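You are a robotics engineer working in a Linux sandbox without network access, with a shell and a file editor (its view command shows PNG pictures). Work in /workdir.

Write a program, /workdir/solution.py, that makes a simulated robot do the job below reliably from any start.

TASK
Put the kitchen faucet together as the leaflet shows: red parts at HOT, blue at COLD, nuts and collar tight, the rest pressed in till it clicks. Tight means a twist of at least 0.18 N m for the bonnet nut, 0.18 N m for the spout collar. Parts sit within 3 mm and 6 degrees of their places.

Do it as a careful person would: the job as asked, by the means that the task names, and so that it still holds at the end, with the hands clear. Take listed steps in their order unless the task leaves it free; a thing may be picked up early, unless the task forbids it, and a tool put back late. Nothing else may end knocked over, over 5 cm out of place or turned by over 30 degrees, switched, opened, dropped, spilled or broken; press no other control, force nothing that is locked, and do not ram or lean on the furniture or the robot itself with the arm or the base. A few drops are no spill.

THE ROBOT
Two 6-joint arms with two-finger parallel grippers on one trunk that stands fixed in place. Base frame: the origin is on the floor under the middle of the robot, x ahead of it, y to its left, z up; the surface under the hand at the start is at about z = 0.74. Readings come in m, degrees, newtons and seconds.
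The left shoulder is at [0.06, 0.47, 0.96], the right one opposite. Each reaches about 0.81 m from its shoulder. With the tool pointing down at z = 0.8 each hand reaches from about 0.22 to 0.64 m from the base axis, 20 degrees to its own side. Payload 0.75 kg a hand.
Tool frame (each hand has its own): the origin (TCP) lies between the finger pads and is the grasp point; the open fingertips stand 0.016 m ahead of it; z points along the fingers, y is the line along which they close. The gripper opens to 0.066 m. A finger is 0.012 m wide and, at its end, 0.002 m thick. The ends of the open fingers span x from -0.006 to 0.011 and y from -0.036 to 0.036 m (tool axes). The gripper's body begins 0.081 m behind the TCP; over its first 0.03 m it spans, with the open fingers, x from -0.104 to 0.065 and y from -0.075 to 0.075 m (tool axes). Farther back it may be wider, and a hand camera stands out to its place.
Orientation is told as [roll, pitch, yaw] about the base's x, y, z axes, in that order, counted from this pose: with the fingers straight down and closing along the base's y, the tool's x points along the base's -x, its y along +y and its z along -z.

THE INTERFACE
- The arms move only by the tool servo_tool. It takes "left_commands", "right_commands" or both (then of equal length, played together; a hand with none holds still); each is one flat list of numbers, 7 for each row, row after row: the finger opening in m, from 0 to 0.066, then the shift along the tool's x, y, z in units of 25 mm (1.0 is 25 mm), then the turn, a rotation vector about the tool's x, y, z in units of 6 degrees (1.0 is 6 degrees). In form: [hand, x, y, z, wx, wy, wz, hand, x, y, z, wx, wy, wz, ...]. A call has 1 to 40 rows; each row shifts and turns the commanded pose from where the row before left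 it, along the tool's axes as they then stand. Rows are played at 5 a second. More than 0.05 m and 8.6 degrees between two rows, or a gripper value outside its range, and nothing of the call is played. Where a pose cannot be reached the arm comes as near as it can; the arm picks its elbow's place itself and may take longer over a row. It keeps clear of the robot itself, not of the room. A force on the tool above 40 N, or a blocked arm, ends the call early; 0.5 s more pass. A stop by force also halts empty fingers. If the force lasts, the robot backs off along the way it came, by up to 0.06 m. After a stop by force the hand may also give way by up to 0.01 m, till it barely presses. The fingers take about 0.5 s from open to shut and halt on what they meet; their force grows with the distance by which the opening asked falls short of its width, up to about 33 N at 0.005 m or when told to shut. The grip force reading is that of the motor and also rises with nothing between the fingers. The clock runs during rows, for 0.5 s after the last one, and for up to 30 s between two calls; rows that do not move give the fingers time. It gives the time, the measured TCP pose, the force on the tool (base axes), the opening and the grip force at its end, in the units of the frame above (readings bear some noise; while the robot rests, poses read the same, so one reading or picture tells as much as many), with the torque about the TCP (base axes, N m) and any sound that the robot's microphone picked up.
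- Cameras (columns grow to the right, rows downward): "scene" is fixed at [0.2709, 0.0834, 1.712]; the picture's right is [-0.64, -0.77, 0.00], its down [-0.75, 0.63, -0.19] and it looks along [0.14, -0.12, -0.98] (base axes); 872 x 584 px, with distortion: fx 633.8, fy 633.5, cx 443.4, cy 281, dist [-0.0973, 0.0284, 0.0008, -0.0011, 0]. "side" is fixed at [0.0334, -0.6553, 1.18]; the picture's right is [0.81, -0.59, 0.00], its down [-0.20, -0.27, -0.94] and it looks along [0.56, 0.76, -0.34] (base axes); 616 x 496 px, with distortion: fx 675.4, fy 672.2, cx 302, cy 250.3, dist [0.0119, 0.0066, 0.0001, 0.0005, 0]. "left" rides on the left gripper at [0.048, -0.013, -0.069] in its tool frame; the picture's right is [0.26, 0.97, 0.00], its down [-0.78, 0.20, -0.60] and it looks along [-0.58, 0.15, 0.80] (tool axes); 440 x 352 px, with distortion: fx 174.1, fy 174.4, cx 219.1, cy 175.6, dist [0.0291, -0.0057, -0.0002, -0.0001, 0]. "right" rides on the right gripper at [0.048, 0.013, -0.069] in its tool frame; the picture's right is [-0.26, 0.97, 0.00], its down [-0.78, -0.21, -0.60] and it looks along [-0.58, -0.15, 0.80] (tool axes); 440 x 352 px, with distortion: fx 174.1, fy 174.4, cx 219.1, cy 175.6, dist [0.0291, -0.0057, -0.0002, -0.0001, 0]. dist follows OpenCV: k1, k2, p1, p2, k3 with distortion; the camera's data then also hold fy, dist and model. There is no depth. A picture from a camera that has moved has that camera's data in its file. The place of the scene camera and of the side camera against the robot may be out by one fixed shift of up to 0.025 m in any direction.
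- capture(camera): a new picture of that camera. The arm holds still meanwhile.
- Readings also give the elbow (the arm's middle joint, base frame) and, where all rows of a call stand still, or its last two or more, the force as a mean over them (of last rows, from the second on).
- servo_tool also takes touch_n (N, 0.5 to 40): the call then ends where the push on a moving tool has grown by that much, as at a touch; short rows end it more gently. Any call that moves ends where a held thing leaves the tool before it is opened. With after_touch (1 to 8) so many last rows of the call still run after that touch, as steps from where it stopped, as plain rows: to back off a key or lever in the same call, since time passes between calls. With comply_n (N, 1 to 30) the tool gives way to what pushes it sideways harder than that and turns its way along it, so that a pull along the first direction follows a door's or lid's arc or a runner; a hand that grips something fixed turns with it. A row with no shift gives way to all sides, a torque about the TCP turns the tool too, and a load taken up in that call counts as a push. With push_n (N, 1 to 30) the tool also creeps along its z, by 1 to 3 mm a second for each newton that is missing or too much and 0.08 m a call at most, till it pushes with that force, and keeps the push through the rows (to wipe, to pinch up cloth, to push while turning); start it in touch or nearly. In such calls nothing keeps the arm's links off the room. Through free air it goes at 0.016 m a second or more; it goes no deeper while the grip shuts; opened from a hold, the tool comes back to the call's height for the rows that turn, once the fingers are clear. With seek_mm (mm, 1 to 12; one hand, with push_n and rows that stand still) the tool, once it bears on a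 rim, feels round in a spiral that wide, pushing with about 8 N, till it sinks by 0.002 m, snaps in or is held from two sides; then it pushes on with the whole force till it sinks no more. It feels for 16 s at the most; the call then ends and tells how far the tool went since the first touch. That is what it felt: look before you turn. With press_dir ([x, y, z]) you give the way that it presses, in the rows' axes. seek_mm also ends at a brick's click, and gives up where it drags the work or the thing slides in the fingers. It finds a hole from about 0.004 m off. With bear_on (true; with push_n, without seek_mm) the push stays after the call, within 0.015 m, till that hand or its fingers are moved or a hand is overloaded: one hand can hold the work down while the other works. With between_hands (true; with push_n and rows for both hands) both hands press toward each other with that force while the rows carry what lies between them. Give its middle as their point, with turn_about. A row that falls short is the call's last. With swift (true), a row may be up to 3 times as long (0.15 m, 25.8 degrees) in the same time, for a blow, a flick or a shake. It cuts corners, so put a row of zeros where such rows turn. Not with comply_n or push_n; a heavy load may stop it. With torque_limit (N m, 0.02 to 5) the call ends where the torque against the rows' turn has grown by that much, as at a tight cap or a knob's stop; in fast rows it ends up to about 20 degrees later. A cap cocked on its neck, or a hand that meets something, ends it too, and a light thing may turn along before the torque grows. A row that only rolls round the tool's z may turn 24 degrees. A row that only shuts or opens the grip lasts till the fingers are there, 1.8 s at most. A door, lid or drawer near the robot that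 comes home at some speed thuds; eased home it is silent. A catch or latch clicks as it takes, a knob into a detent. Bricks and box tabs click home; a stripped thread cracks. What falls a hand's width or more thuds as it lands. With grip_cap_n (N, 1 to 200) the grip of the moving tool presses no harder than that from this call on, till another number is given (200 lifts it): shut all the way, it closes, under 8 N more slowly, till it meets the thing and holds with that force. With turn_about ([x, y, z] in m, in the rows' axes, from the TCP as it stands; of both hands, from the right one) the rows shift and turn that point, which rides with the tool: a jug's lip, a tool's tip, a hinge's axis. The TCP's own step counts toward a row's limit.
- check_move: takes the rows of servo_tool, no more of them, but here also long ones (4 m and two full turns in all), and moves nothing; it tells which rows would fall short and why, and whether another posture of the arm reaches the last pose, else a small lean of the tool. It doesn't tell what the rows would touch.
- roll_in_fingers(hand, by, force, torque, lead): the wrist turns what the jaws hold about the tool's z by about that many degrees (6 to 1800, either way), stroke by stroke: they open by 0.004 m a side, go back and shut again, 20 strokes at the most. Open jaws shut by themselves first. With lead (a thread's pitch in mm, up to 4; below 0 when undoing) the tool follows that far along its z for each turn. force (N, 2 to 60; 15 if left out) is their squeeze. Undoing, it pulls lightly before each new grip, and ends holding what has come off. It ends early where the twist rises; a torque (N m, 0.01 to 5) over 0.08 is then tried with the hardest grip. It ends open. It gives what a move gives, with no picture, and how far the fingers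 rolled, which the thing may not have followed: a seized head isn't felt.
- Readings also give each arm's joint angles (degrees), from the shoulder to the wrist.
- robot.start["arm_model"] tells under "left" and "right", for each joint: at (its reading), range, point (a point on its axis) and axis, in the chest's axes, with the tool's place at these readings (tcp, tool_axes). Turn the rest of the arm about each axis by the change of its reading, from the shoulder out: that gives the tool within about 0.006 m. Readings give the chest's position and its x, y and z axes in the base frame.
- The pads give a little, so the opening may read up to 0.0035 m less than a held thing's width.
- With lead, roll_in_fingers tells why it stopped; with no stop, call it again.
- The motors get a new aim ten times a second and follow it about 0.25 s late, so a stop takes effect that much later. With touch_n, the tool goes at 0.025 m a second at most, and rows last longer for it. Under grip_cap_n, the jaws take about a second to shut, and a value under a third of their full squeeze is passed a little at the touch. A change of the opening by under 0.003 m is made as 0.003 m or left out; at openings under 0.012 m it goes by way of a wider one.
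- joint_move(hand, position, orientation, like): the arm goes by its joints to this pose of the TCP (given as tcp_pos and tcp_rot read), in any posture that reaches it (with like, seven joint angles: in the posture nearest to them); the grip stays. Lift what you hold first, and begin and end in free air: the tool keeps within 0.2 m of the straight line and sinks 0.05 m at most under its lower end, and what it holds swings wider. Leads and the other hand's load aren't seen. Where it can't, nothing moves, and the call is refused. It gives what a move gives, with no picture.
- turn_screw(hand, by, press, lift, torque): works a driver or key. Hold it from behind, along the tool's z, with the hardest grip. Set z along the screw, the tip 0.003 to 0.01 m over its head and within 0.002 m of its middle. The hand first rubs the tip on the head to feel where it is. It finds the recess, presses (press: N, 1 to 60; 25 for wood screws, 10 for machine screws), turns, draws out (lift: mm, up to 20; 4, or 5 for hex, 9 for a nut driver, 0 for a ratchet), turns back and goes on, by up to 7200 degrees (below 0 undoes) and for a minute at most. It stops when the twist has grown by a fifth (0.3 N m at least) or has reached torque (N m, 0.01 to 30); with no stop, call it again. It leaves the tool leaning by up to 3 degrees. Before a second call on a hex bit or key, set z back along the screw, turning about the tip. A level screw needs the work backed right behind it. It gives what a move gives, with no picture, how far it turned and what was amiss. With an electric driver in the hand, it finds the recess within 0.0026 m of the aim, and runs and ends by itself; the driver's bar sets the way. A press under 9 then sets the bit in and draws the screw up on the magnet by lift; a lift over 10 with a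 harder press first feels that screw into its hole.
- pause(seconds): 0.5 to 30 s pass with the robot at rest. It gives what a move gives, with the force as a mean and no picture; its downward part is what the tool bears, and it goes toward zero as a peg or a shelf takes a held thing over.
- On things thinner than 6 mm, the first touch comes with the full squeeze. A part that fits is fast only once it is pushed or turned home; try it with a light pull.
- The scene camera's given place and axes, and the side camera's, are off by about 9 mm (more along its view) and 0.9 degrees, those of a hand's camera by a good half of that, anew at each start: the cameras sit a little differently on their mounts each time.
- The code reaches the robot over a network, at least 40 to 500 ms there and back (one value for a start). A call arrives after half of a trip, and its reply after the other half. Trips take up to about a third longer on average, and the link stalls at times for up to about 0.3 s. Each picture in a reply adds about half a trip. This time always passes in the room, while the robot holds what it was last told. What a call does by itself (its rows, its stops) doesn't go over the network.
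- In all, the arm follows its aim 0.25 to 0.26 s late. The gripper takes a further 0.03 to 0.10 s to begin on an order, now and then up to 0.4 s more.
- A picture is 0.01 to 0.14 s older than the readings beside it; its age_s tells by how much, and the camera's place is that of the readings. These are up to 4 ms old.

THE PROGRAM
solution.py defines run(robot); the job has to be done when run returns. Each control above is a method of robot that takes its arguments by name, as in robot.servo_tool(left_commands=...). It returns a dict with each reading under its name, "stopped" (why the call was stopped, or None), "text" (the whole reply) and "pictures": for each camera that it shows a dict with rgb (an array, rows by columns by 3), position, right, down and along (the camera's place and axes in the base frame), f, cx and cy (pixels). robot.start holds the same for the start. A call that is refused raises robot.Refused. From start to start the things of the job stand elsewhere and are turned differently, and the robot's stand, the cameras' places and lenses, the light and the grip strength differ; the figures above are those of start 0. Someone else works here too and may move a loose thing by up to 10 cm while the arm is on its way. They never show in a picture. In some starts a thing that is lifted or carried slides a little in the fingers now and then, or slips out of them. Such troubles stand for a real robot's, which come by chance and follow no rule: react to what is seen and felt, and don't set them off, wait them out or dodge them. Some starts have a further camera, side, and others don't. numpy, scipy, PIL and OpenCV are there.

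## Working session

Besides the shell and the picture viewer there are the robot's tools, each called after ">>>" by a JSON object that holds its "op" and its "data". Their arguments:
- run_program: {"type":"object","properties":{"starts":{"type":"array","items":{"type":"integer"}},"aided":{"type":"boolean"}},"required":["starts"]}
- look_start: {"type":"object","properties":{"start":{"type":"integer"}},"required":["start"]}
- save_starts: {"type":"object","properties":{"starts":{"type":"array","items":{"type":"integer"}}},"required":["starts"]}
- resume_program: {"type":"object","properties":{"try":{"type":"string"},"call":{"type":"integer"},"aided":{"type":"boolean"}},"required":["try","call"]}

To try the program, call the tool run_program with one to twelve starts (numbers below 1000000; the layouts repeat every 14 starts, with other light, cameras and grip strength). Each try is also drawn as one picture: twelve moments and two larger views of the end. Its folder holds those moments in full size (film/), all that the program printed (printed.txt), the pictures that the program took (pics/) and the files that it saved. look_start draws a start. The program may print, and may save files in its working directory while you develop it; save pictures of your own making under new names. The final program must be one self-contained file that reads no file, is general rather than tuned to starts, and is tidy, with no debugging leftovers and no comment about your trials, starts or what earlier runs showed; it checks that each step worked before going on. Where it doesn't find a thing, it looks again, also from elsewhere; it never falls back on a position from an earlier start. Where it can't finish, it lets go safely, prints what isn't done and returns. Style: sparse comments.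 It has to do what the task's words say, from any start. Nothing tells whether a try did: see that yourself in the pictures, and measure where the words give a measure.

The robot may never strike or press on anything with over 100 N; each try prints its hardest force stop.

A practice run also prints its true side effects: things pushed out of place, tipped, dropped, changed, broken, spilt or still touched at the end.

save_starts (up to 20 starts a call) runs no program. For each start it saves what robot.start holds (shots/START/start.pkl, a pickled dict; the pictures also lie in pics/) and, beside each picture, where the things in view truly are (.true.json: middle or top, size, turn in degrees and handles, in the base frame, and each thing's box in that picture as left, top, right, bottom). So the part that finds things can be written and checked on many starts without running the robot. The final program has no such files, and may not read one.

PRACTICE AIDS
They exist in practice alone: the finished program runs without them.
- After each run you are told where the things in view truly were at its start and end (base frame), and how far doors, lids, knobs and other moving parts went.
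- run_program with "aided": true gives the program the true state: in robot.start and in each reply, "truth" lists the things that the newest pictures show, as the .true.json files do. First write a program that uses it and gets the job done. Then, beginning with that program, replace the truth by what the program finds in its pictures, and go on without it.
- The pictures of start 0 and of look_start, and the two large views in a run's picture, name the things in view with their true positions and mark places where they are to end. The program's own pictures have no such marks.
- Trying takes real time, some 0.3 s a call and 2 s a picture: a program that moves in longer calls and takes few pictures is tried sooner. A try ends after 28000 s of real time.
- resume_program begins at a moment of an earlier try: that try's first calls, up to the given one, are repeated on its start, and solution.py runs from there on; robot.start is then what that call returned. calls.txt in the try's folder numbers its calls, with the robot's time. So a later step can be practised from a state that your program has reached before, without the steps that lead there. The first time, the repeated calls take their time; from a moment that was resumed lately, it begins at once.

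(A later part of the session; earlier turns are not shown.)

```bash
cd /workdir && cat src/d_arm.py
```

```text
# ---------------------------------------------------------------- one arm

class Trouble(Exception):
    """A step went wrong and may be tried again."""


class Lost(Trouble):
    """A thing isn't where it was taken to be."""


JOINTS = [0, 1, 3, 4, 5, 6]
OPEN, SHUT = .066, .003
PLATFORM = .15, .82  # front and top of the robot's own stand
PAD, WRIST = np.array([.0034, 0, .011]), np.array([0, 0, -.2])  # the middle of the grip and of the wrist, in the tool's frame
SAG = np.array([0, 1.19, .57, 0, .05, 0]) * DEG
FRICTION = np.array([.25, .7, .38, .12, .08, .29]) * DEG
STIFFNESS = np.array([43, 262, 222, 75, 38, 10.4])
CALIBRATION_PRIOR = 1 / np.r_[.04, .04, .003, [2.5 * DEG] * 6, [6 * MM] * 3, [.5 * DEG] * 3] ** 2
VIEW_NOISE = spread(.35, .12)


def find_faucet(pic, model, cov):
    """The faucet's fit in a picture whose pose is known to within a covariance, or None."""
    cov, slab = adjoint(pic.T) @ cov @ adjoint(pic.T).T, adjoint(pose(SLAB * UP))
    doubt = np.sqrt(np.diag(inv(slab) @ cov @ inv(slab).T)[:3].max())
    fit, vague = Fit([(pic, pic.T)], model, np.eye(4), cov), doubt > 4 * MM
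    if vague or fit.quality < .6:
        wide = span(np.clip(2 * doubt, .024, .12), .004)
        moves = lattice(wide, wide, [0], span((12 if vague else 4) * DEG, 2 * DEG))
        loose = cov + slab @ spread(6, 1) @ slab.T
        far = search([(pic, pic.T)], model, np.eye(4), loose, moves, 5, 1.5, (9, 6, 4, 3, 2, 1.5, 1.5))
        if far.score > fit.score + (0 if vague else 20 + fit.score / 4):
            fit = far
    if fit.support > 40 and fit.quality > max(.52 - fit.support / 2000, .4):
        return fit


class Arm:
    """Moves one arm in the faucet's frame, calibrated by what its camera sees."""

    def __init__(self, robot, side):
        self.robot, self.side, self.sign = robot, side, 1 if side == "left" else -1
        start, model = robot.start, robot.start["arm_model"][side]
        chest = pose(start["chest position"], nearest_rotation(start["chest axes"]))
        self.zero = np.radians(model["at"])[JOINTS]
        self.limits = np.radians(model["range"])[JOINTS] + np.array([3, -3]) * DEG
        self.points = apply(chest, np.array(model["point"])[JOINTS])
        axes = np.array(model["axis"])[JOINTS] @ chest[:3, :3].T
        self.axes = axes / norm(axes, axis=1)[:, None]
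        self.rest = chest @ pose(model["tcp"], nearest_rotation(model["tool_axes"]))
        self.base, self.errors, self.sightings = pose([-.5, 0, 0]), np.zeros(15), {}
        self.cov, self.fix = np.diag(1 / CALIBRATION_PRIOR), np.eye(4)
        self.sounds, self.failures = [], []
        self.read(start)
        self.mount = inv(self.chain(self.q)[0]) @ Picture(start["pictures"][side]).T
        self.finger_fit = self.thing = self.held = self.gripped = None
        self.opening, self.sag, self.drift, self.rub = OPEN, SAG.copy(), np.zeros(6), np.zeros(6)
        self.aim, self.load = self.q - SAG, np.zeros(3)

    # Kinematics

    def chain(self, q):
        """Tool pose and Jacobian in the base frame, as the motors reckon them."""
        T, points, axes = np.eye(4), [], []
        for point, axis, turn in zip(self.points, self.axes, q - self.zero):
            points.append(apply(T, point))
            axes.append(T[:3, :3] @ axis)
            R = expm(axis * turn)
            T = T @ pose(point - R @ point, R)
        T, axes = T @ self.rest, np.array(axes)
        return T, np.r_[np.cross(axes, T[:3, 3] - np.array(points)).T, axes.T]

    def forward(self, q):
        """True tool pose and Jacobian in the faucet's frame."""
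        T, J = self.chain(q + self.errors[3:9])
        B = self.fix @ pose(self.errors[:3]) @ self.base
        return B @ T, np.kron(np.eye(2), B[:3, :3]) @ J

    @property
    def tool(self):
        return self.forward(self.q)[0]

    @property
    def eye(self):
        return self.mount @ twist(self.errors[9:])

    def azimuth(self, p):
        return bearing(p - apply(pose(self.errors[:3]) @ self.base, self.points[1]))

    def allows(self, q, spare=0):
        """Tells whether a posture keeps off the joints' ends, the singular postures and the robot's stand."""
        slack = min(*(q - self.limits[:, 0]), *(self.limits[:, 1] - q), q[2] - 17 * DEG, q[4] - 9 * DEG, 84 * DEG - abs(q[3]))
        if slack <= spare * 5 * DEG:
            return False
        return outside(apply(self.chain(q)[0], GRIPPER_BODY)[:, ::2] - PLATFORM).min() > .039 + spare * .007

    def outline(self, q, body):
        """Where points that ride on the tool lie, and some round the forearm."""
        T, J = self.forward(q)
        inward = J[3:, 3] * np.sign(self.axes[3] @ (self.points[2] - self.points[4]))
        forearm = apply(T, WRIST) + np.arange(0, .24, .025)[:, None] * inward
        return np.concatenate([apply(T, body), *(forearm + .035 * d for d in np.r_[np.eye(3)[:2], -np.eye(3)])])

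    def inverse(self, goal, seed=None):
        """Joint angles for a tool pose, or None if it's out of easy reach."""
        q = seed
        if seed is None:
            q = np.array([0, 25, 75, 0, 70, 0]) * DEG
            q[0] = self.azimuth(self.forward(q)[0][:3, 3]) - self.azimuth(goal[:3, 3])
            turn = self.forward(q)[0][:3, :3].T @ goal[:3, 1]
            q[5] = np.arctan2(turn[0], turn[1])
        for _ in range(25):
            T, J = self.forward(q)
            e = np.r_[goal[:3, 3] - T[:3, 3], logm(goal[:3, :3] @ T[:3, :3].T)]
            if abs(e).max() < 2e-5:
                q = wrap(q)
                return q if self.allows(q) else None
            step = solve(J.T @ J + 1e-6 * np.eye(6), J.T @ e)
            q = q + step / max(1, abs(step).max() / .4)
        return None

    # Motion

    def read(self, reply):
        get = lambda name: np.array(reply[f"{self.side}_{name}"], float)
        q = np.radians(get("joint angles"))[JOINTS]
        T, J = self.chain(q)
        R = Rotation.from_euler("xyz", get("tcp_rot"), degrees=True).as_matrix() @ DOWNWARD
        e, w = np.r_[get("tcp_pos") - T[:3, 3], logm(R @ T[:3, :3].T)], np.repeat([100., 1.], 3)
        self.q = q + solve(J.T * w @ J + np.eye(6), J.T * w @ e)
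        self.width, self.torque = float(get("width")), self.base[:3, :3] @ get("wrist_torque")
        if reply.get("heard"):
            self.sounds.append(str(reply["heard"]))

    def heft(self, q):
        """Scales sag and friction, which at the shoulder grow with the reach."""
        lever = apply(self.chain(q)[0], [0, 0, -.13]) - self.points[1]
        return np.array([1, norm(lever[:2]) / .5, 1, 1, 1, 1])

    def play(self, aims, opening=None, rest=1, **options):
        """Sends joint aims as rows of the tool's steps."""
        self.opening = self.opening if opening is None else float(np.clip(opening, 0, OPEN))
        rows, before = [], self.chain(self.aim)[0]
        for aim in [*aims, *[aims[-1] if len(aims) else self.aim] * rest]:
            after = self.chain(aim)[0]
            step = untwist(inv(before) @ after)
            n = int(max(norm(step[:3]) / .049, norm(step[3:]) / (8.4 * DEG))) + 1
            for i in range(n):
                shift = expm(-step[3:] * i / n) @ step[:3] / n
                rows.append(([self.opening, *(shift / .025), *(step[3:] / n / (6 * DEG))], aim))
            before = after
        for i in range(0, len(rows), 40):
            reply = self.servo([round(float(x), 6) for row, _ in rows[i:i + 40] for x in row], **options)
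            self.aim = rows[i:i + 40][-1][1]
            if reply["stopped"] or any("out of reach" in key for key in reply):
                self.jump(self.q)
                raise Trouble(reply["stopped"] or f"the {self.side} hand fell short")

    def servo(self, numbers, **options):
        reply = self.robot.servo_tool(**{self.side + "_commands": numbers}, **options)
        self.read(reply)
        return reply

    def seek(self):
        """Has the robot feel round for the hole under what the hand holds."""
        self.servo([self.opening, 0, 0, 0, 0, 0, 0] * 3, push_n=5, seek_mm=4, press_dir=(-self.tool[2, :3]).tolist())
        self.jump(self.q)

    def jump(self, q):
        """Goes straight to joint angles, which also pins down the command."""
        self.drift, self.rub, self.load = np.zeros(6), np.zeros(6), np.zeros(3)
        self.aim = q - self.sag * self.heft(q)
        T = self.chain(self.aim)[0]
        angles = Rotation.from_matrix(T[:3, :3] @ DOWNWARD).as_euler("xyz", degrees=True)
        self.read(self.robot.joint_move(hand=self.side, position=T[:3, 3].tolist(), orientation=angles.tolist(),
                                        like=np.insert(np.degrees(self.aim), 2, 0).tolist()))

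    def follow(self, path, load=None, tip=PAD, **options):
        """Runs through joint angles, leading each joint by its sag and friction.

        In contact, the load is the force that a point of the tool is to end up exerting."""
        aims, start, last, before = [], self.q, self.q, self.load
        self.load = np.zeros(3) + (0 if load is None else load)
        path = list(path) + [path[-1]] * (int(norm(self.load - before) / 4) + 1 - len(path))
        for i, q in enumerate(path):
            self.rub = np.clip(self.rub + (q - last) / (.04 * DEG), -1, 1)
            self.drift = self.drift * np.exp(-abs(q - last) / (3 * DEG))
            lead, heft = np.zeros(6), self.heft(q)
            if load is not None:
                T, J = self.forward(q)
                force = before + (self.load - before) * (i + 1) / len(path)
                lead = (adjoint(pose(-T[:3, :3] @ tip)) @ J)[:3].T @ force / STIFFNESS
                self.rub = np.where(abs(q - last) < .5 * DEG, np.clip(self.rub + lead / (.1 * DEG), -1, 1), self.rub)
            aims.append(q + (FRICTION * self.rub - self.sag) * heft - self.drift + lead)
            last = q
        try:
            self.play(aims, **options)
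        except Trouble:
            if load is None and self.width > SHUT:
                self.retrace([start, *path])
            raise
        if load is None:
            error = np.clip(self.q - self.aim + (FRICTION * self.rub - self.sag) * heft, -DEG, DEG)
            self.sag, self.drift = np.clip(self.sag + .2 * error / heft, SAG - .5 * DEG, SAG + .5 * DEG), .8 * error

    def retrace(self, way):
        """Goes back along a way on which the arm was stopped."""
        got = norm(np.array(way) - self.q, axis=1).argmin()
        self.follow(way[max(got - 1, 0)::-1], load=0)

    def reach(self, goal):
        q = self.inverse(goal)
        if q is None:
            raise Trouble(f"the {self.side} hand can't reach {goal[:3, 3].round(3)}")
        return q

    def swing(self, start, end, pace):
        """Joint angles from one posture to another, eased at both ends, and how far along each is."""
        way = norm((self.forward(end)[0] - self.forward(start)[0])[:3, 3])
        s = np.linspace(0, 1, int(1.5 * max(way / pace, abs(end - start).max() / (8 * DEG))) + 2)[1:]
        s = s * s * (3 - 2 * s)
        return start + s[:, None] * (end - start), s

    def move(self, goal, pace, **options):
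        """Goes to a tool pose in a straight line."""
        here, path = self.tool[:3, 3], []
        for guess, s in zip(*self.swing(self.q, self.reach(goal), pace)):
            q = self.inverse(pose(here + s * (goal[:3, 3] - here), self.forward(guess)[0][:3, :3]), guess)
            path.append(guess if q is None else q)
        self.follow(path, **options)

    def miss(self, goal, tip=PAD):
        """How far a point of the tool, and the tool's turn, fall short of a pose."""
        T = self.tool
        return np.r_[apply(goal, tip) - apply(T, tip), logm(goal[:3, :3] @ T[:3, :3].T)]

    def settle(self, goal, tip=PAD, within=.7 * MM, tries=4):
        """Creeps up on a pose, mostly with the big joints, which take finer steps."""
        weight = 1 / np.array([.2 * MM, .2 * MM, .6 * MM, .5 * DEG, .5 * DEG, DEG]) ** 2
        for _ in range(tries):
            e = self.miss(goal, tip)
            if norm(e[:2]) < within and abs(e[2]) < 2 * within and norm(e[3:]) < DEG:
                return True
            T, J = self.forward(self.q)
            J = adjoint(pose(-T[:3, :3] @ tip)) @ J
            cost = 1 / (np.array([1, 1, 1, .5, .5, .7]) * DEG) ** 2
            for _ in range(2):
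                step = solve(J.T * weight @ J + np.diag(cost), J.T * weight @ e)
                idle = abs(step) < np.array([.04, .07, .05, .3, .3, .4]) * DEG
                cost[idle] = 1e12
            self.follow([self.q + step * ~idle], rest=1)
        return False

    def grip(self, opening, **options):
        self.play([], opening, rest=3, **options)

    def fold(self):
        """Draws the hand in toward its shoulder, where it can swing freely."""
        azimuth = self.azimuth(self.tool[:3, 3])
        shoulder = apply(self.base, self.points[1]) * [1, 1, 0]
        self.jump(self.inverse(hand_pose(shoulder + .255 * heading(azimuth) + 1.04 * UP, azimuth)))

    # Sight

    def look(self):
        pic = Picture(self.robot.capture(camera=self.side)["pictures"][self.side])
        pic.T, pic.q = self.tool @ self.eye, self.q
        for hull in gripper_hulls(self.width):
            pic.cover(apply(inv(self.eye), hull))
        return pic

    def find_fingers(self):
        """Places the camera against the open fingers."""
        pic = self.look()
        pic.free[:] = 1
        moves = lattice(span(.014, .002), span(.014, .002), span(.018, .002), [0])
        fit = search([(pic, self.mount)], fingers(self.width), np.eye(4), spread(4, .5), moves, 4, 1.5, (6, 4, 3, 2, 1.5, 1.5))
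        if fit.quality < .7:
            return False
        eye = inv(fit.T) @ self.mount
        self.finger_fit = eye, inv(inv(adjoint(eye).T @ fit.info @ adjoint(eye) + np.eye(6)) + spread(.2, .15))
        self.calibrate()
        return True

    def camera_jacobian(self, q):
        T, J = self.forward(q)
        back = adjoint(inv(self.eye)) @ np.kron(np.eye(2), T[:3, :3].T)
        return T @ self.eye, np.c_[back[:, :3], back @ J, np.eye(6)]

    def calibrate(self):
        """Solves for the base's shift, the joints' offsets and the camera's mounting."""
        self.fix = np.eye(4)
        for _ in range(3):
            terms = []
            for q, (seen, weight) in self.sightings.items():
                camera, J = self.camera_jacobian(np.array(q))
                terms.append((untwist(inv(seen) @ camera), J, weight))
            if self.finger_fit:
                terms.append((untwist(inv(self.finger_fit[0]) @ self.eye), np.eye(15)[9:], self.finger_fit[1]))
            step = np.zeros(15)
            for robust in (0, .1, .1, .1):
                A, b = np.diag(CALIBRATION_PRIOR), CALIBRATION_PRIOR * self.errors
                for e, J, W in terms:
                    left = e + J @ step
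                    JW = J.T @ W / (1 + robust * left @ W @ left)
                    A, b = A + JW @ J, b + JW @ e
                step = -solve(A, b)
            self.errors, self.cov = self.errors + step, inv(A)
            if abs(step).max() < 5e-4:
                break

    def register(self, pic, model=faucet_body):
        """Refines the calibration, and the picture's pose, by the faucet in it."""
        pic.T, J = self.camera_jacobian(pic.q)
        fit = find_faucet(pic, model, 2 * J @ self.cov @ J.T + 8 * VIEW_NOISE)
        if not fit:
            return False
        seen = inv(fit.T) @ pic.T
        weight = inv(inv(adjoint(seen).T @ fit.info @ adjoint(seen) + np.eye(6)) + VIEW_NOISE)
        self.sightings[tuple(pic.q)] = seen, weight
        self.calibrate()
        camera = self.camera_jacobian(pic.q)[0]
        pic.T = camera @ twist(VIEW_NOISE @ weight @ untwist(inv(camera) @ seen))
        self.fix = pic.T @ inv(camera)
        return True
```

```bash
cd /workdir && cat src/e_room.py; cat src/a_geom.py
```

```text
# ---------------------------------------------------------------- the work area

LOOSE, HELD, SEATED, FITTED, LOST = range(5)
VICINITY = np.array([[-.03], [.03]])
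SLIDE = .025  # room that is left under the spout, which can slide a long way in the fingers
CELLS = np.stack(np.meshgrid(*(np.arange(a, b, .004) for a, b in zip(*BENCH)), 0, indexing="ij"), -1)[:, :, 0]
JOLTS = np.array([twist(v) for v in np.random.default_rng(0).multivariate_normal(np.zeros(6), spread(3, 10), 1000)])


class Thing:
    def __init__(self, shape, T, stance=None):
        self.shape, self.state, self.home, self.doubtful, self.pinch = shape, LOOSE, False, False, None
        self.lay(T, stance or shape)

    def lay(self, T, stance):
        self.T = T @ stance.rest
        self.toppled = self.shape in STANCES and tilt_of(self.T) > 6 * DEG
        self.stance = stance if self.toppled else self.shape

    @property
    def place(self):
        return self.T @ inv(self.stance.rest)

    @property
    def opening(self):
        """How far the fingers open for it: no more than the pinch, if it's being got out of a tight spot."""
        return self.pinch or min(RECIPES[self.shape].opening + .01 * self.toppled, .056)

    def fills(self, width):
        return .006 < width < self.pinch - .002 if self.pinch else RECIPES[self.shape].holds(width)

    @property
    def p(self):
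        return self.T[:3, 3]

    @property
    def yaw(self):
        return yaw_of(self.T)

    @property
    def skew(self):
        """How far a handle is from square."""
        return abs(wrap(self.yaw, np.pi / 2)) * (self.shape is HANDLE)

    def on(self, port):
        return norm((self.p - port)[:2]) < .008 and self.p[2] > SLAB

    def lost(self):
        """The thing still counts as being in the way till stock is taken anew."""
        self.state = LOST
        return Lost(f"the {self.shape.name} isn't in its place")


class Room:
    """What stands where, in the faucet's frame."""

    def __init__(self):
        self.things, self.missed, self.bare = [], [], 0 * CELLS

    def faucet(self, eye):
        """The edges of the faucet as far as it's built."""
        fitted = [(t.shape, t.T, apply(inv(t.T), eye)) for t in self.things if t.state == FITTED and t.shape is not SPOUT]
        edges = joined([faucet_body(eye)] + [placed(T, shape(near)) for shape, T, near in fitted])
        seen = np.ones(len(edges[0]), bool)
        for shape, T, near in fitted:
            seen &= ~shape.hides(apply(inv(T), edges[0]), near)
        return [e[seen] for e in edges]

    def top(self, port):
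        """The height of what's built on a port."""
        return max([PORT_TOP] + [t.p[2] + t.shape.height for t in self.things if t.state == FITTED and t.on(port)])

    def gaps(self, P, skip=None):
        """The distance of each point from the furniture, the faucet and the things, but for the table."""
        leaflet = np.c_[.11 + .4 * (P[:, 2] - TABLE) - P[:, 0], abs(P[:, 1] - .07) - .26, P[:, 2] - 1.02]
        body = [box_distance(P, *SLAB_BOX), box_distance(P, *DECK_BOX)]
        body += [cylinder_distance(P - centre, outer, 0, PORT_TOP) for centre, outer, _ in PORTS]
        gaps = np.min([outside(leaflet), outside(SHELF - P[:, :2]), np.maximum(np.min(body, 0), -box_distance(P, *TUNNEL))], 0)
        for thing in self.things:
            near = abs(P - thing.p).max(1) < (.3 if thing.shape.period > np.pi else .11)
            if thing is not skip and thing.state != HELD and near.any():
                gaps[near] = np.minimum(gaps[near], thing.shape.distance(apply(inv(thing.T), P[near])))
        return gaps

    def strain(self, arm, poses, body, skip=None, bound=np.inf):
        """How awkward and how cramped the worst of some poses of a hand is. From the bound on it counts as endless."""
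        worst, q = 0., None
        for T in poses:
            q = arm.inverse(T, q) if T[2, 2] < -.4 else None
            if q is None or not arm.allows(q, 1):
                return np.inf
            bends = max(0, 66 * DEG - q[2]), q[3], q[5], np.pi - tilt_of(T)
            strain = norm(np.degrees(bends) / [15, 60, 100, 40]) ** 2
            strain += 4 * sum(norm(untwist(inv(T) @ bad) / np.repeat([.04, 12 * DEG], 3)) < 1 for bad in arm.failures)
            if strain < bound:
                P = arm.outline(q, body)
                behind = np.minimum(norm(P - T[:3, 3], axis=1), .15)
                gap = (np.minimum(self.gaps(P + 4 * MM * UP, skip), P[:, 2] + 5 * MM - TABLE) - .03 * behind).min()
                strain += (max(0, .012 - gap) / .004) ** 2 if gap > -.002 else np.inf
            if strain >= bound:
                return np.inf
            worst = max(worst, strain)
        return worst

    def easiest(self, arm, thing, options):
        """The least strain, and its choice, among pairs of a choice and the poses that a hand takes for it round a thing."""
        facing = lambda T: np.cos(bearing(T[:3, 2] - .4 * T[:3, 0]) - arm.azimuth(T[:3, 3]))
        best, body = (np.inf, None), gripper_points(thing.opening)
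        for choice, poses in sorted((o for o in options if facing(o[1][0]) > -.25), key=lambda o: -facing(o[1][0])):
            best = min(best, (self.strain(arm, poses, body, thing, best[0]), choice), key=first)
        return best

    def clearings(self, thing, side):
        """Free places on the table between the arms, some way apart, the best first. Side is a y to tend to."""
        spots = grid((-.22, -.14, TABLE), (-.1, .14, TABLE), .015)[::2]
        free = np.min([self.gaps(spots + z * UP, thing) for z in (.01, .03)], 0)
        merit = np.minimum(free, .06) - norm(spots[:, :2] - [-.17, side / 2], axis=1) / 8
        return [T[:3, 3] for T in peaks(np.array([pose(p) for p in spots]), merit, 6, .04)]

    def blocks(self):
        """The pose and the box of each thing with a level top."""
        boards = [(t.T, t.shape.box) for t in self.things if isinstance(t.shape, Board)]
        return [(np.eye(4), SLAB_BOX), (np.eye(4), DECK_BOX)] + boards

    def floor(self, P):
        """The height of the table, or of the top of a block, under points."""
        over = lambda T, box: (abs(apply(inv(T), P)) < box[1])[..., :2].all(-1)
        return np.max([np.where(over(T, box), T[2, 3] + box[1, 2], TABLE) for T, box in self.blocks()], 0)

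    def holes(self, shape):
        """The poses of a part in the hole that it comes in."""
        board, hole = HOLES.get(shape, (None, None))
        return [upright([*apply(t.T, hole)[:2], TABLE + hole[2]], t.yaw) for t in self.things if t.shape is board]

    def haunts(self, pics, shape, count):
        """Fits of an upright shape, each with its stance, in the likeliest places first."""
        yield from ranked([(fit_upright(pics, shape, T), shape) for T in self.holes(shape)], .33)
        if shape in ZONES:
            yield from ranked(sweep(pics, shape, ZONES[shape], TABLE, count), .38)
        area, z = (ZONES[SPOUT_BOARD], TABLE + HOLES[SPOUT][1][2]) if shape is SPOUT else (BENCH, TABLE)
        yield from ranked(sweep(pics, shape, area, z, count), .38)

    def aerial(self, pics):
        """The colours of the bench against the table's: for each cell, the median of the pictures that show it."""
        floor, layers = self.floor(CELLS), []
        P = CELLS + (floor + .008)[..., None] * UP
        for pic in pics:
            hidden = [behind_box(apply(inv(T), P), apply(inv(T), pic.T[:3, 3]), *box) for T, box in self.blocks()]
            seen = pic.sees(P) & ~np.any(hidden, 0)
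            colours = np.log(pic.sample(pic.pixels(apply(inv(pic.T), P))) + 10)
            layers.append(np.ma.array(colours - np.median(colours[seen & (floor == TABLE)], 0), mask=np.dstack([~seen] * 3)))
        return np.ma.median(np.ma.stack(layers), 0).filled(0)

    def strays(self, pics, shape):
        """Rated fits of a part that has gone astray: where it was last, where its colour has turned up, and upright anywhere."""
        now, before = (view @ TINTS.get(shape, (-1, 0, 1)) for view in (self.aerial(pics), self.bare))
        news = gaussian_filter(now - np.maximum(before, median_filter(now, 19)), shape.radius / .009) * self.vacant(.005)
        misses = [t.place[:3, 3] for t in self.missed if t.shape is shape]
        leads = [T[:3, 3] for T in peaks(np.array([pose(p) for p in CELLS.reshape(-1, 3)]), news.ravel(), 3, .03)]
        for fit, stance in [*(self.likeliest(pics, shape, p) for p in leads + misses[-1:]), *self.haunts(pics, shape, 5)]:
            apart = lambda P: norm((P - fit.T[:3, 3])[..., :2], axis=-1)
            merit = fit.quality + news[apart(CELLS) < .016].max(initial=0) - .1 * sum(apart(p) < .02 for p in misses)
            if merit > .35:
                yield merit, Thing(shape, fit.T, stance)

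    def vacant(self, margin):
        """Tells which cells lie off all the small parts."""
        parts = [(t.place[:2, 3], t.shape.points[:, 0].max()) for t in self.things if t.shape in STANCES and t.state != HELD]
        return np.all([norm(CELLS[..., :2] - p, axis=2) > radius + margin for p, radius in parts], 0)

    def count(self, shape):
        return sum(t.shape is shape for t in self.things)

    def take_stock(self, pics):
        """Finds the loose things anew in pictures, and tells whether all are there."""
        before = self.things
        self.missed += [t for t in before if t.state == LOST]
        self.things = [t for t in before if t.state == HELD or t.state != LOST and any(map(t.on, (HOT, MIDDLE, COLD)))]
        sure = [t for t in before if t.state != LOST and not (t.state == LOOSE and (t.doubtful or t.toppled))]
        for shape, count in STOCK.items():
            watched, fits = bool(before) and shape in STANCES, self.haunts(pics, shape, count + 4)
            expected = sum(t.shape is shape for t in sure) if watched else count
            while self.count(shape) < expected and (found := next(fits, None)):
                thing = Thing(shape, found[0].T)
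                thing.doubtful = watched and not any(t.shape is shape and norm(t.p - thing.p) < .008 for t in sure)
                self.things += [thing] * (not self.taken(shape, thing.place))
        strays = [found for shape in STANCES if self.count(shape) < STOCK[shape] for found in self.strays(pics, shape)]
        for _, thing in sorted(strays, key=first, reverse=True):
            thing.doubtful = True
            if self.count(thing.shape) < STOCK[thing.shape] and not self.taken(thing.shape, thing.place):
                self.things.append(thing)
        if not before:
            self.bare = self.aerial(pics) * self.vacant(.02)[..., None]
        return len(self.things) == sum(STOCK.values())

    def taken(self, shape, T, skip=None):
        """Tells whether another part stands in that place, or a block lies over it."""
        parts = [t for t in self.things if t is not skip and t.state != HELD and isinstance(t.shape, Part)]
        near = any(norm((t.place - T)[:2, 3]) < .02 for t in parts)
        return isinstance(shape, Part) and (near or T[2, 3] < TABLE + MM < self.floor(T[:3, 3]))

    def lodged(self, pics, shape, stance, place):
        """The likeliest poses of a stance near a place, each let down onto what lies under it."""
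        shifts, poses, scores = lattice(*[span(.024, .004)] * 2, [0], [0]), [], []
        for yaw in np.arange(0, stance.period or 1e-3, 15 * DEG):
            T = shifts @ upright(place * [1, 1, 0], yaw)
            P = apply(upright(0, yaw) @ stance.rest, shape.points) + T[:, None, :3, 3]
            floor, level = self.floor(P), self.floor(T[:, None, :3, 3])
            T[:, 2, 3] = (np.where(floor < level + .025, floor, level) - P[..., 2]).max(1)
            middle = T[len(T) // 2]
            poses.append(T)
            scores.append(sum(evidence(pic, inv(pic.T) @ middle, stance, inv(middle) @ T, 1.5, 64) for pic in pics))
        return peaks(np.concatenate(poses), np.concatenate(scores), 2 + (stance in STANCES[shape]), .012)

    def likeliest(self, pics, shape, place, skip=None):
        """The best fit of a part near a place, and its stance. It takes clearer evidence to have it lean or sink in."""
        place = np.r_[place[:2], self.floor(place) + .01]
        pics = sorted(pics, key=lambda pic: norm(pic.T[:3, 3] - place) - pic.sees(place))[:4]
        fits = [(1, fit_upright(pics, shape, T), shape) for T in self.holes(shape) if norm(T[:2, 3] - place[:2]) < .04]
        for stance in STANCES[shape] + LEANINGS[shape]:
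            for T in self.lodged(pics, shape, stance, place):
                fit = fit_upright(pics, stance, T)
                for trust, fit in [(.83, loosened(pics, fit, stance))] + [(1, fit)] * (stance in STANCES[shape]):
                    P = apply(fit.T @ stance.rest, shape.points)
                    sunk = min(self.gaps(P, skip).min(), P[:, 2].min() - TABLE) < -2.5 * MM
                    fits.append((trust * (.8 if sunk else 1) * (not self.taken(shape, fit.T, skip)), fit, stance))
        alone = lambda fit, stance: sum(Fit([(pic, pic.T)], stance, fit.T, spread(1, .5), (2, 1.5, 1.5)).score for pic in pics)
        fits = sorted(fits, key=lambda f: -f[0] * f[1].score)[:8]
        return max(fits, key=lambda f: f[0] * alone(*f[1:]))[1:]


def ranked(fits, quality):
    fits = [(fit, stance) for fit, stance in fits if fit.quality > quality]
    return sorted(fits, key=lambda f: -f[0].quality * f[0].support / (f[0].support + 20))


def views_of(pics, T):
    return [(pic, pic.T) for pic in pics if norm(pic.T[:3, 3] - T[:3, 3]) < .45]


def fit_upright(pics, stance, T):
    """Fits a thing that rests on something level."""
    play = 1 if stance is SPOUT or stance.tilt else .3
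    cov = spread([3, 3, 1 if stance.tilt else .3], [play, play, 8 if stance.period else .01])
    return Fit(views_of(pics, T), stance, T, cov)


def loosened(pics, fit, stance):
    """Fits a part anew that may lean on something, from the likeliest of many small jolts."""
    middle, views = stance.rest @ pose(stance.height / 2 * UP), views_of(pics, fit.T)
    cov, moves = adjoint(middle) @ spread(2, 5) @ adjoint(middle).T, middle @ JOLTS @ inv(middle)
    for _ in range(2 * bool(views)):
        fit = search(views, stance, fit.T, cov, moves, 1, 2, (4, 3, 2, 1.5, 1.5), 100)
    return fit


def sweep(pics, stance, area, z, count):
    """The likeliest fits of a stance in an area, each paired with it. Boards and the spout come in roughly square."""
    step = 6 * DEG if stance.period > np.pi and not stance.tilt else 15 * DEG
    yaws = span(36 * DEG, step) if step < 15 * DEG else np.arange(0, stance.period or step, step)
    return [(fit_upright(pics, stance, T), stance) for T in scan(pics, stance, *area, z, yaws, count)]


class Roadmap:
    """Finds a way between two postures of an arm that keeps clear of everything."""

    LEVERS = np.array([.6, .55, .45, .22, .22, .12])

    def __init__(self, room, arm, end, opening, other):
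        self.room, self.arm, self.other, self.nodes = room, arm, inv(other.tool), [arm.q, end]
        self.body = gripper_points(opening)
        if arm.thing:
            held = apply(arm.held, arm.thing.shape.points)
            self.body = np.r_[self.body, held, held[:6 * (arm.thing.shape is SPOUT)] - SLIDE * arm.tool[2, :3]]
        self.ends = [(P, self.gaps(P)) for P in (arm.outline(q, self.body) for q in self.nodes)]
        self.edges = {}

    def gaps(self, P):
        hand = box_distance(apply(self.other, P), GRIPPER_BODY.min(0), [*GRIPPER_BODY.max(0)[:2], .016])
        return np.minimum(np.minimum(self.room.gaps(P), hand), P[:, 2] - TABLE)

    def toll(self, postures):
        """The price of being near things in each posture. What is near at an end needs only draw away."""
        P = np.array([self.arm.outline(q, self.body) for q in postures])
        gaps = self.gaps(P.reshape(-1, 3)).reshape(P.shape[:2])
        enough = np.minimum(*(gap - MM + .2 * norm(P - Q, axis=2) for Q, gap in self.ends))
        lack = lambda margin: np.maximum(np.minimum(enough, margin) - gaps, 0).max(1)
        return np.where(lack(.006) > 0, np.inf, (lack(.03) / .008) ** 2)

    def price(self, a, b):
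        length = norm((b - a) * self.LEVERS)
        for n in (3, int(length / .012) + 1):
            postures = a + (np.arange(n)[:, None] + .5) / n * (b - a)
            tolls = self.toll(postures)
            if tolls.max() == np.inf or not all(map(self.arm.allows, postures[n // 6::n // 3 + 1])):
                return np.inf
        return .03 + length * (1 + tolls.mean()) + .05 * tolls.max()

    def grow(self, count, random):
        """Adds postures round and between the ends, mostly over and in front of them."""
        a, b = (self.arm.forward(q)[0][:3, 3] for q in self.nodes[:2])
        for _ in range(count):
            shares = np.clip(random.uniform(-.7, 1.7) + random.normal(0, 1, 3) * random.integers(2), 0, 1)
            q, far = self.nodes[0] + shares.mean() * (self.nodes[1] - self.nodes[0]), random.uniform(.02, .15)
            shift = random.normal([-.4, .2 * self.arm.sign, .5], .6) * far
            turn = random.normal(0, 1, 3) * [1.2, 1.2, 3] * far * random.integers(2)
            q = self.arm.inverse(pose(a + shares * (b - a) + shift, expm(turn) @ self.arm.forward(q)[0][:3, :3]), q)
            if q is not None and self.arm.allows(q, .5) and self.toll([q])[0] < 6:
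                self.nodes.append(q)

    def cheapest(self, among, caution, patience):
        """The cheapest chain among some nodes. An edge is only priced once a promising chain uses it."""
        nodes, best = np.array(self.nodes)[among], (np.inf, [])
        lengths, tolls = norm((nodes[:, None] - nodes) * self.LEVERS, axis=2), self.toll(nodes)
        prices = .03 + lengths * (1 + caution * lengths + (tolls[:, None] + tolls) / 2)
        for _ in range(patience):
            totals, before = dijkstra(prices, indices=0, return_predecessors=True)
            if totals[1] >= best[0]:
                break
            chain = [1]
            while chain[0]:
                chain.insert(0, before[chain[0]])
            for i, j in zip(chain, chain[1:]):
                if (among[i], among[j]) not in self.edges:
                    self.edges[among[i], among[j]] = self.price(nodes[i], nodes[j])
                prices[i, j] = self.edges[among[i], among[j]]
                if prices[i, j] == np.inf:
                    break
            best = min(best, (prices[chain[:-1], chain[1:]].sum(), [among[i] for i in chain]))
        return best

    def find(self):
        """Joint angles along the way, closer together where it's tight."""
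        random, length = np.random.default_rng(len(self.arm.sightings)), norm((self.nodes[1] - self.nodes[0]) * self.LEVERS)
        best = self.cheapest([0, 1], 0, 1)
        for count, fair in ((80, 1.3), (120, 2.5), (250, np.inf)):
            if best[0] >= fair * (length + .05):
                self.grow(count, random)
                chain = self.cheapest(list(range(len(self.nodes))), 6, count)[1]
                best = min(best, self.cheapest([0, 1, *chain[1:-1]], 0, 30))
        legs = [(self.nodes[i], self.nodes[j]) for i, j in zip(best[1], best[1][1:])]
        paces = [.035 / np.sqrt(1 + min(self.toll(np.linspace(a, b, 7)).max(), 8)) for a, b in legs]
        return [q for (a, b), pace in zip(legs, paces) for q in self.arm.swing(a, b, pace)[0]]
"""Puts the kitchen faucet together.

Each hand's camera is calibrated on the faucet's body and on the hand's own fingers, and all poses are kept in the
faucet's frame: its origin is on the floor under the middle port, with HOT toward +y. Parts are found by fitting
their edges, measured again in the fingers, and checked by sight once they are pressed or screwed home."""

import contextlib
import copy
import itertools

import cv2
import numpy as np
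from numpy.linalg import inv, norm, solve
from scipy.ndimage import gaussian_filter, median_filter
from scipy.sparse.csgraph import dijkstra
from scipy.spatial.transform import Rotation

MM, DEG = 1e-3, np.pi / 180
UP = np.array([0., 0., 1.])
DOWNWARD = np.diag([-1., 1., -1.])


# ---------------------------------------------------------------- geometry

def expm(v):
    return cv2.Rodrigues(np.asarray(v, float))[0]


def logm(R):
    return Rotation.from_matrix(R).as_rotvec()


def pose(p=(0, 0, 0), R=np.eye(3)):
    T = np.eye(4)
    T[:3, :3], T[:3, 3] = R, p
    return T


def twist(v):
    return pose(v[:3], expm(v[3:]))


def untwist(T):
    return np.r_[T[:3, 3], logm(T[:3, :3])]


def upright(p, yaw=0.):
    return pose(p, expm(UP * yaw))


def apply(T, P):
    return np.asarray(P) @ T[:3, :3].T + T[:3, 3]


def adjoint(T):
    """Carries a small twist from T's own frame to the outer one."""
    R = T[:3, :3]
    return np.block([[R, np.cross(T[:3, 3], R.T).T], [np.zeros((3, 3)), R]])


def nearest_rotation(columns):
    u, _, v = np.linalg.svd(np.array(columns, float).T)
    return u @ v


def spread(mm, deg):
    """Covariance of a pose from its standard deviations."""
    return np.diag(np.r_[np.ones(3) * mm * MM, np.ones(3) * deg * DEG] ** 2)


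def wrap(a, period=2 * np.pi):
    return (a + period / 2) % period - period / 2


def first(items):
    return items[0]


def heading(a):
    return np.array([np.cos(a), np.sin(a), 0.])


def bearing(d):
    return np.arctan2(d[1], d[0])


def yaw_of(T):
    return np.arctan2(T[1, 0] - T[0, 1], T[0, 0] + T[1, 1])


def tilt_of(T):
    return np.arctan2(norm(T[:2, 2]), T[2, 2])


def hand_pose(p, azimuth, lean=0.):
    """Tool pose with the fingers down, leaning toward the azimuth."""
    return pose(p, expm(UP * azimuth) @ expm([0, -lean, 0]) @ DOWNWARD)
```

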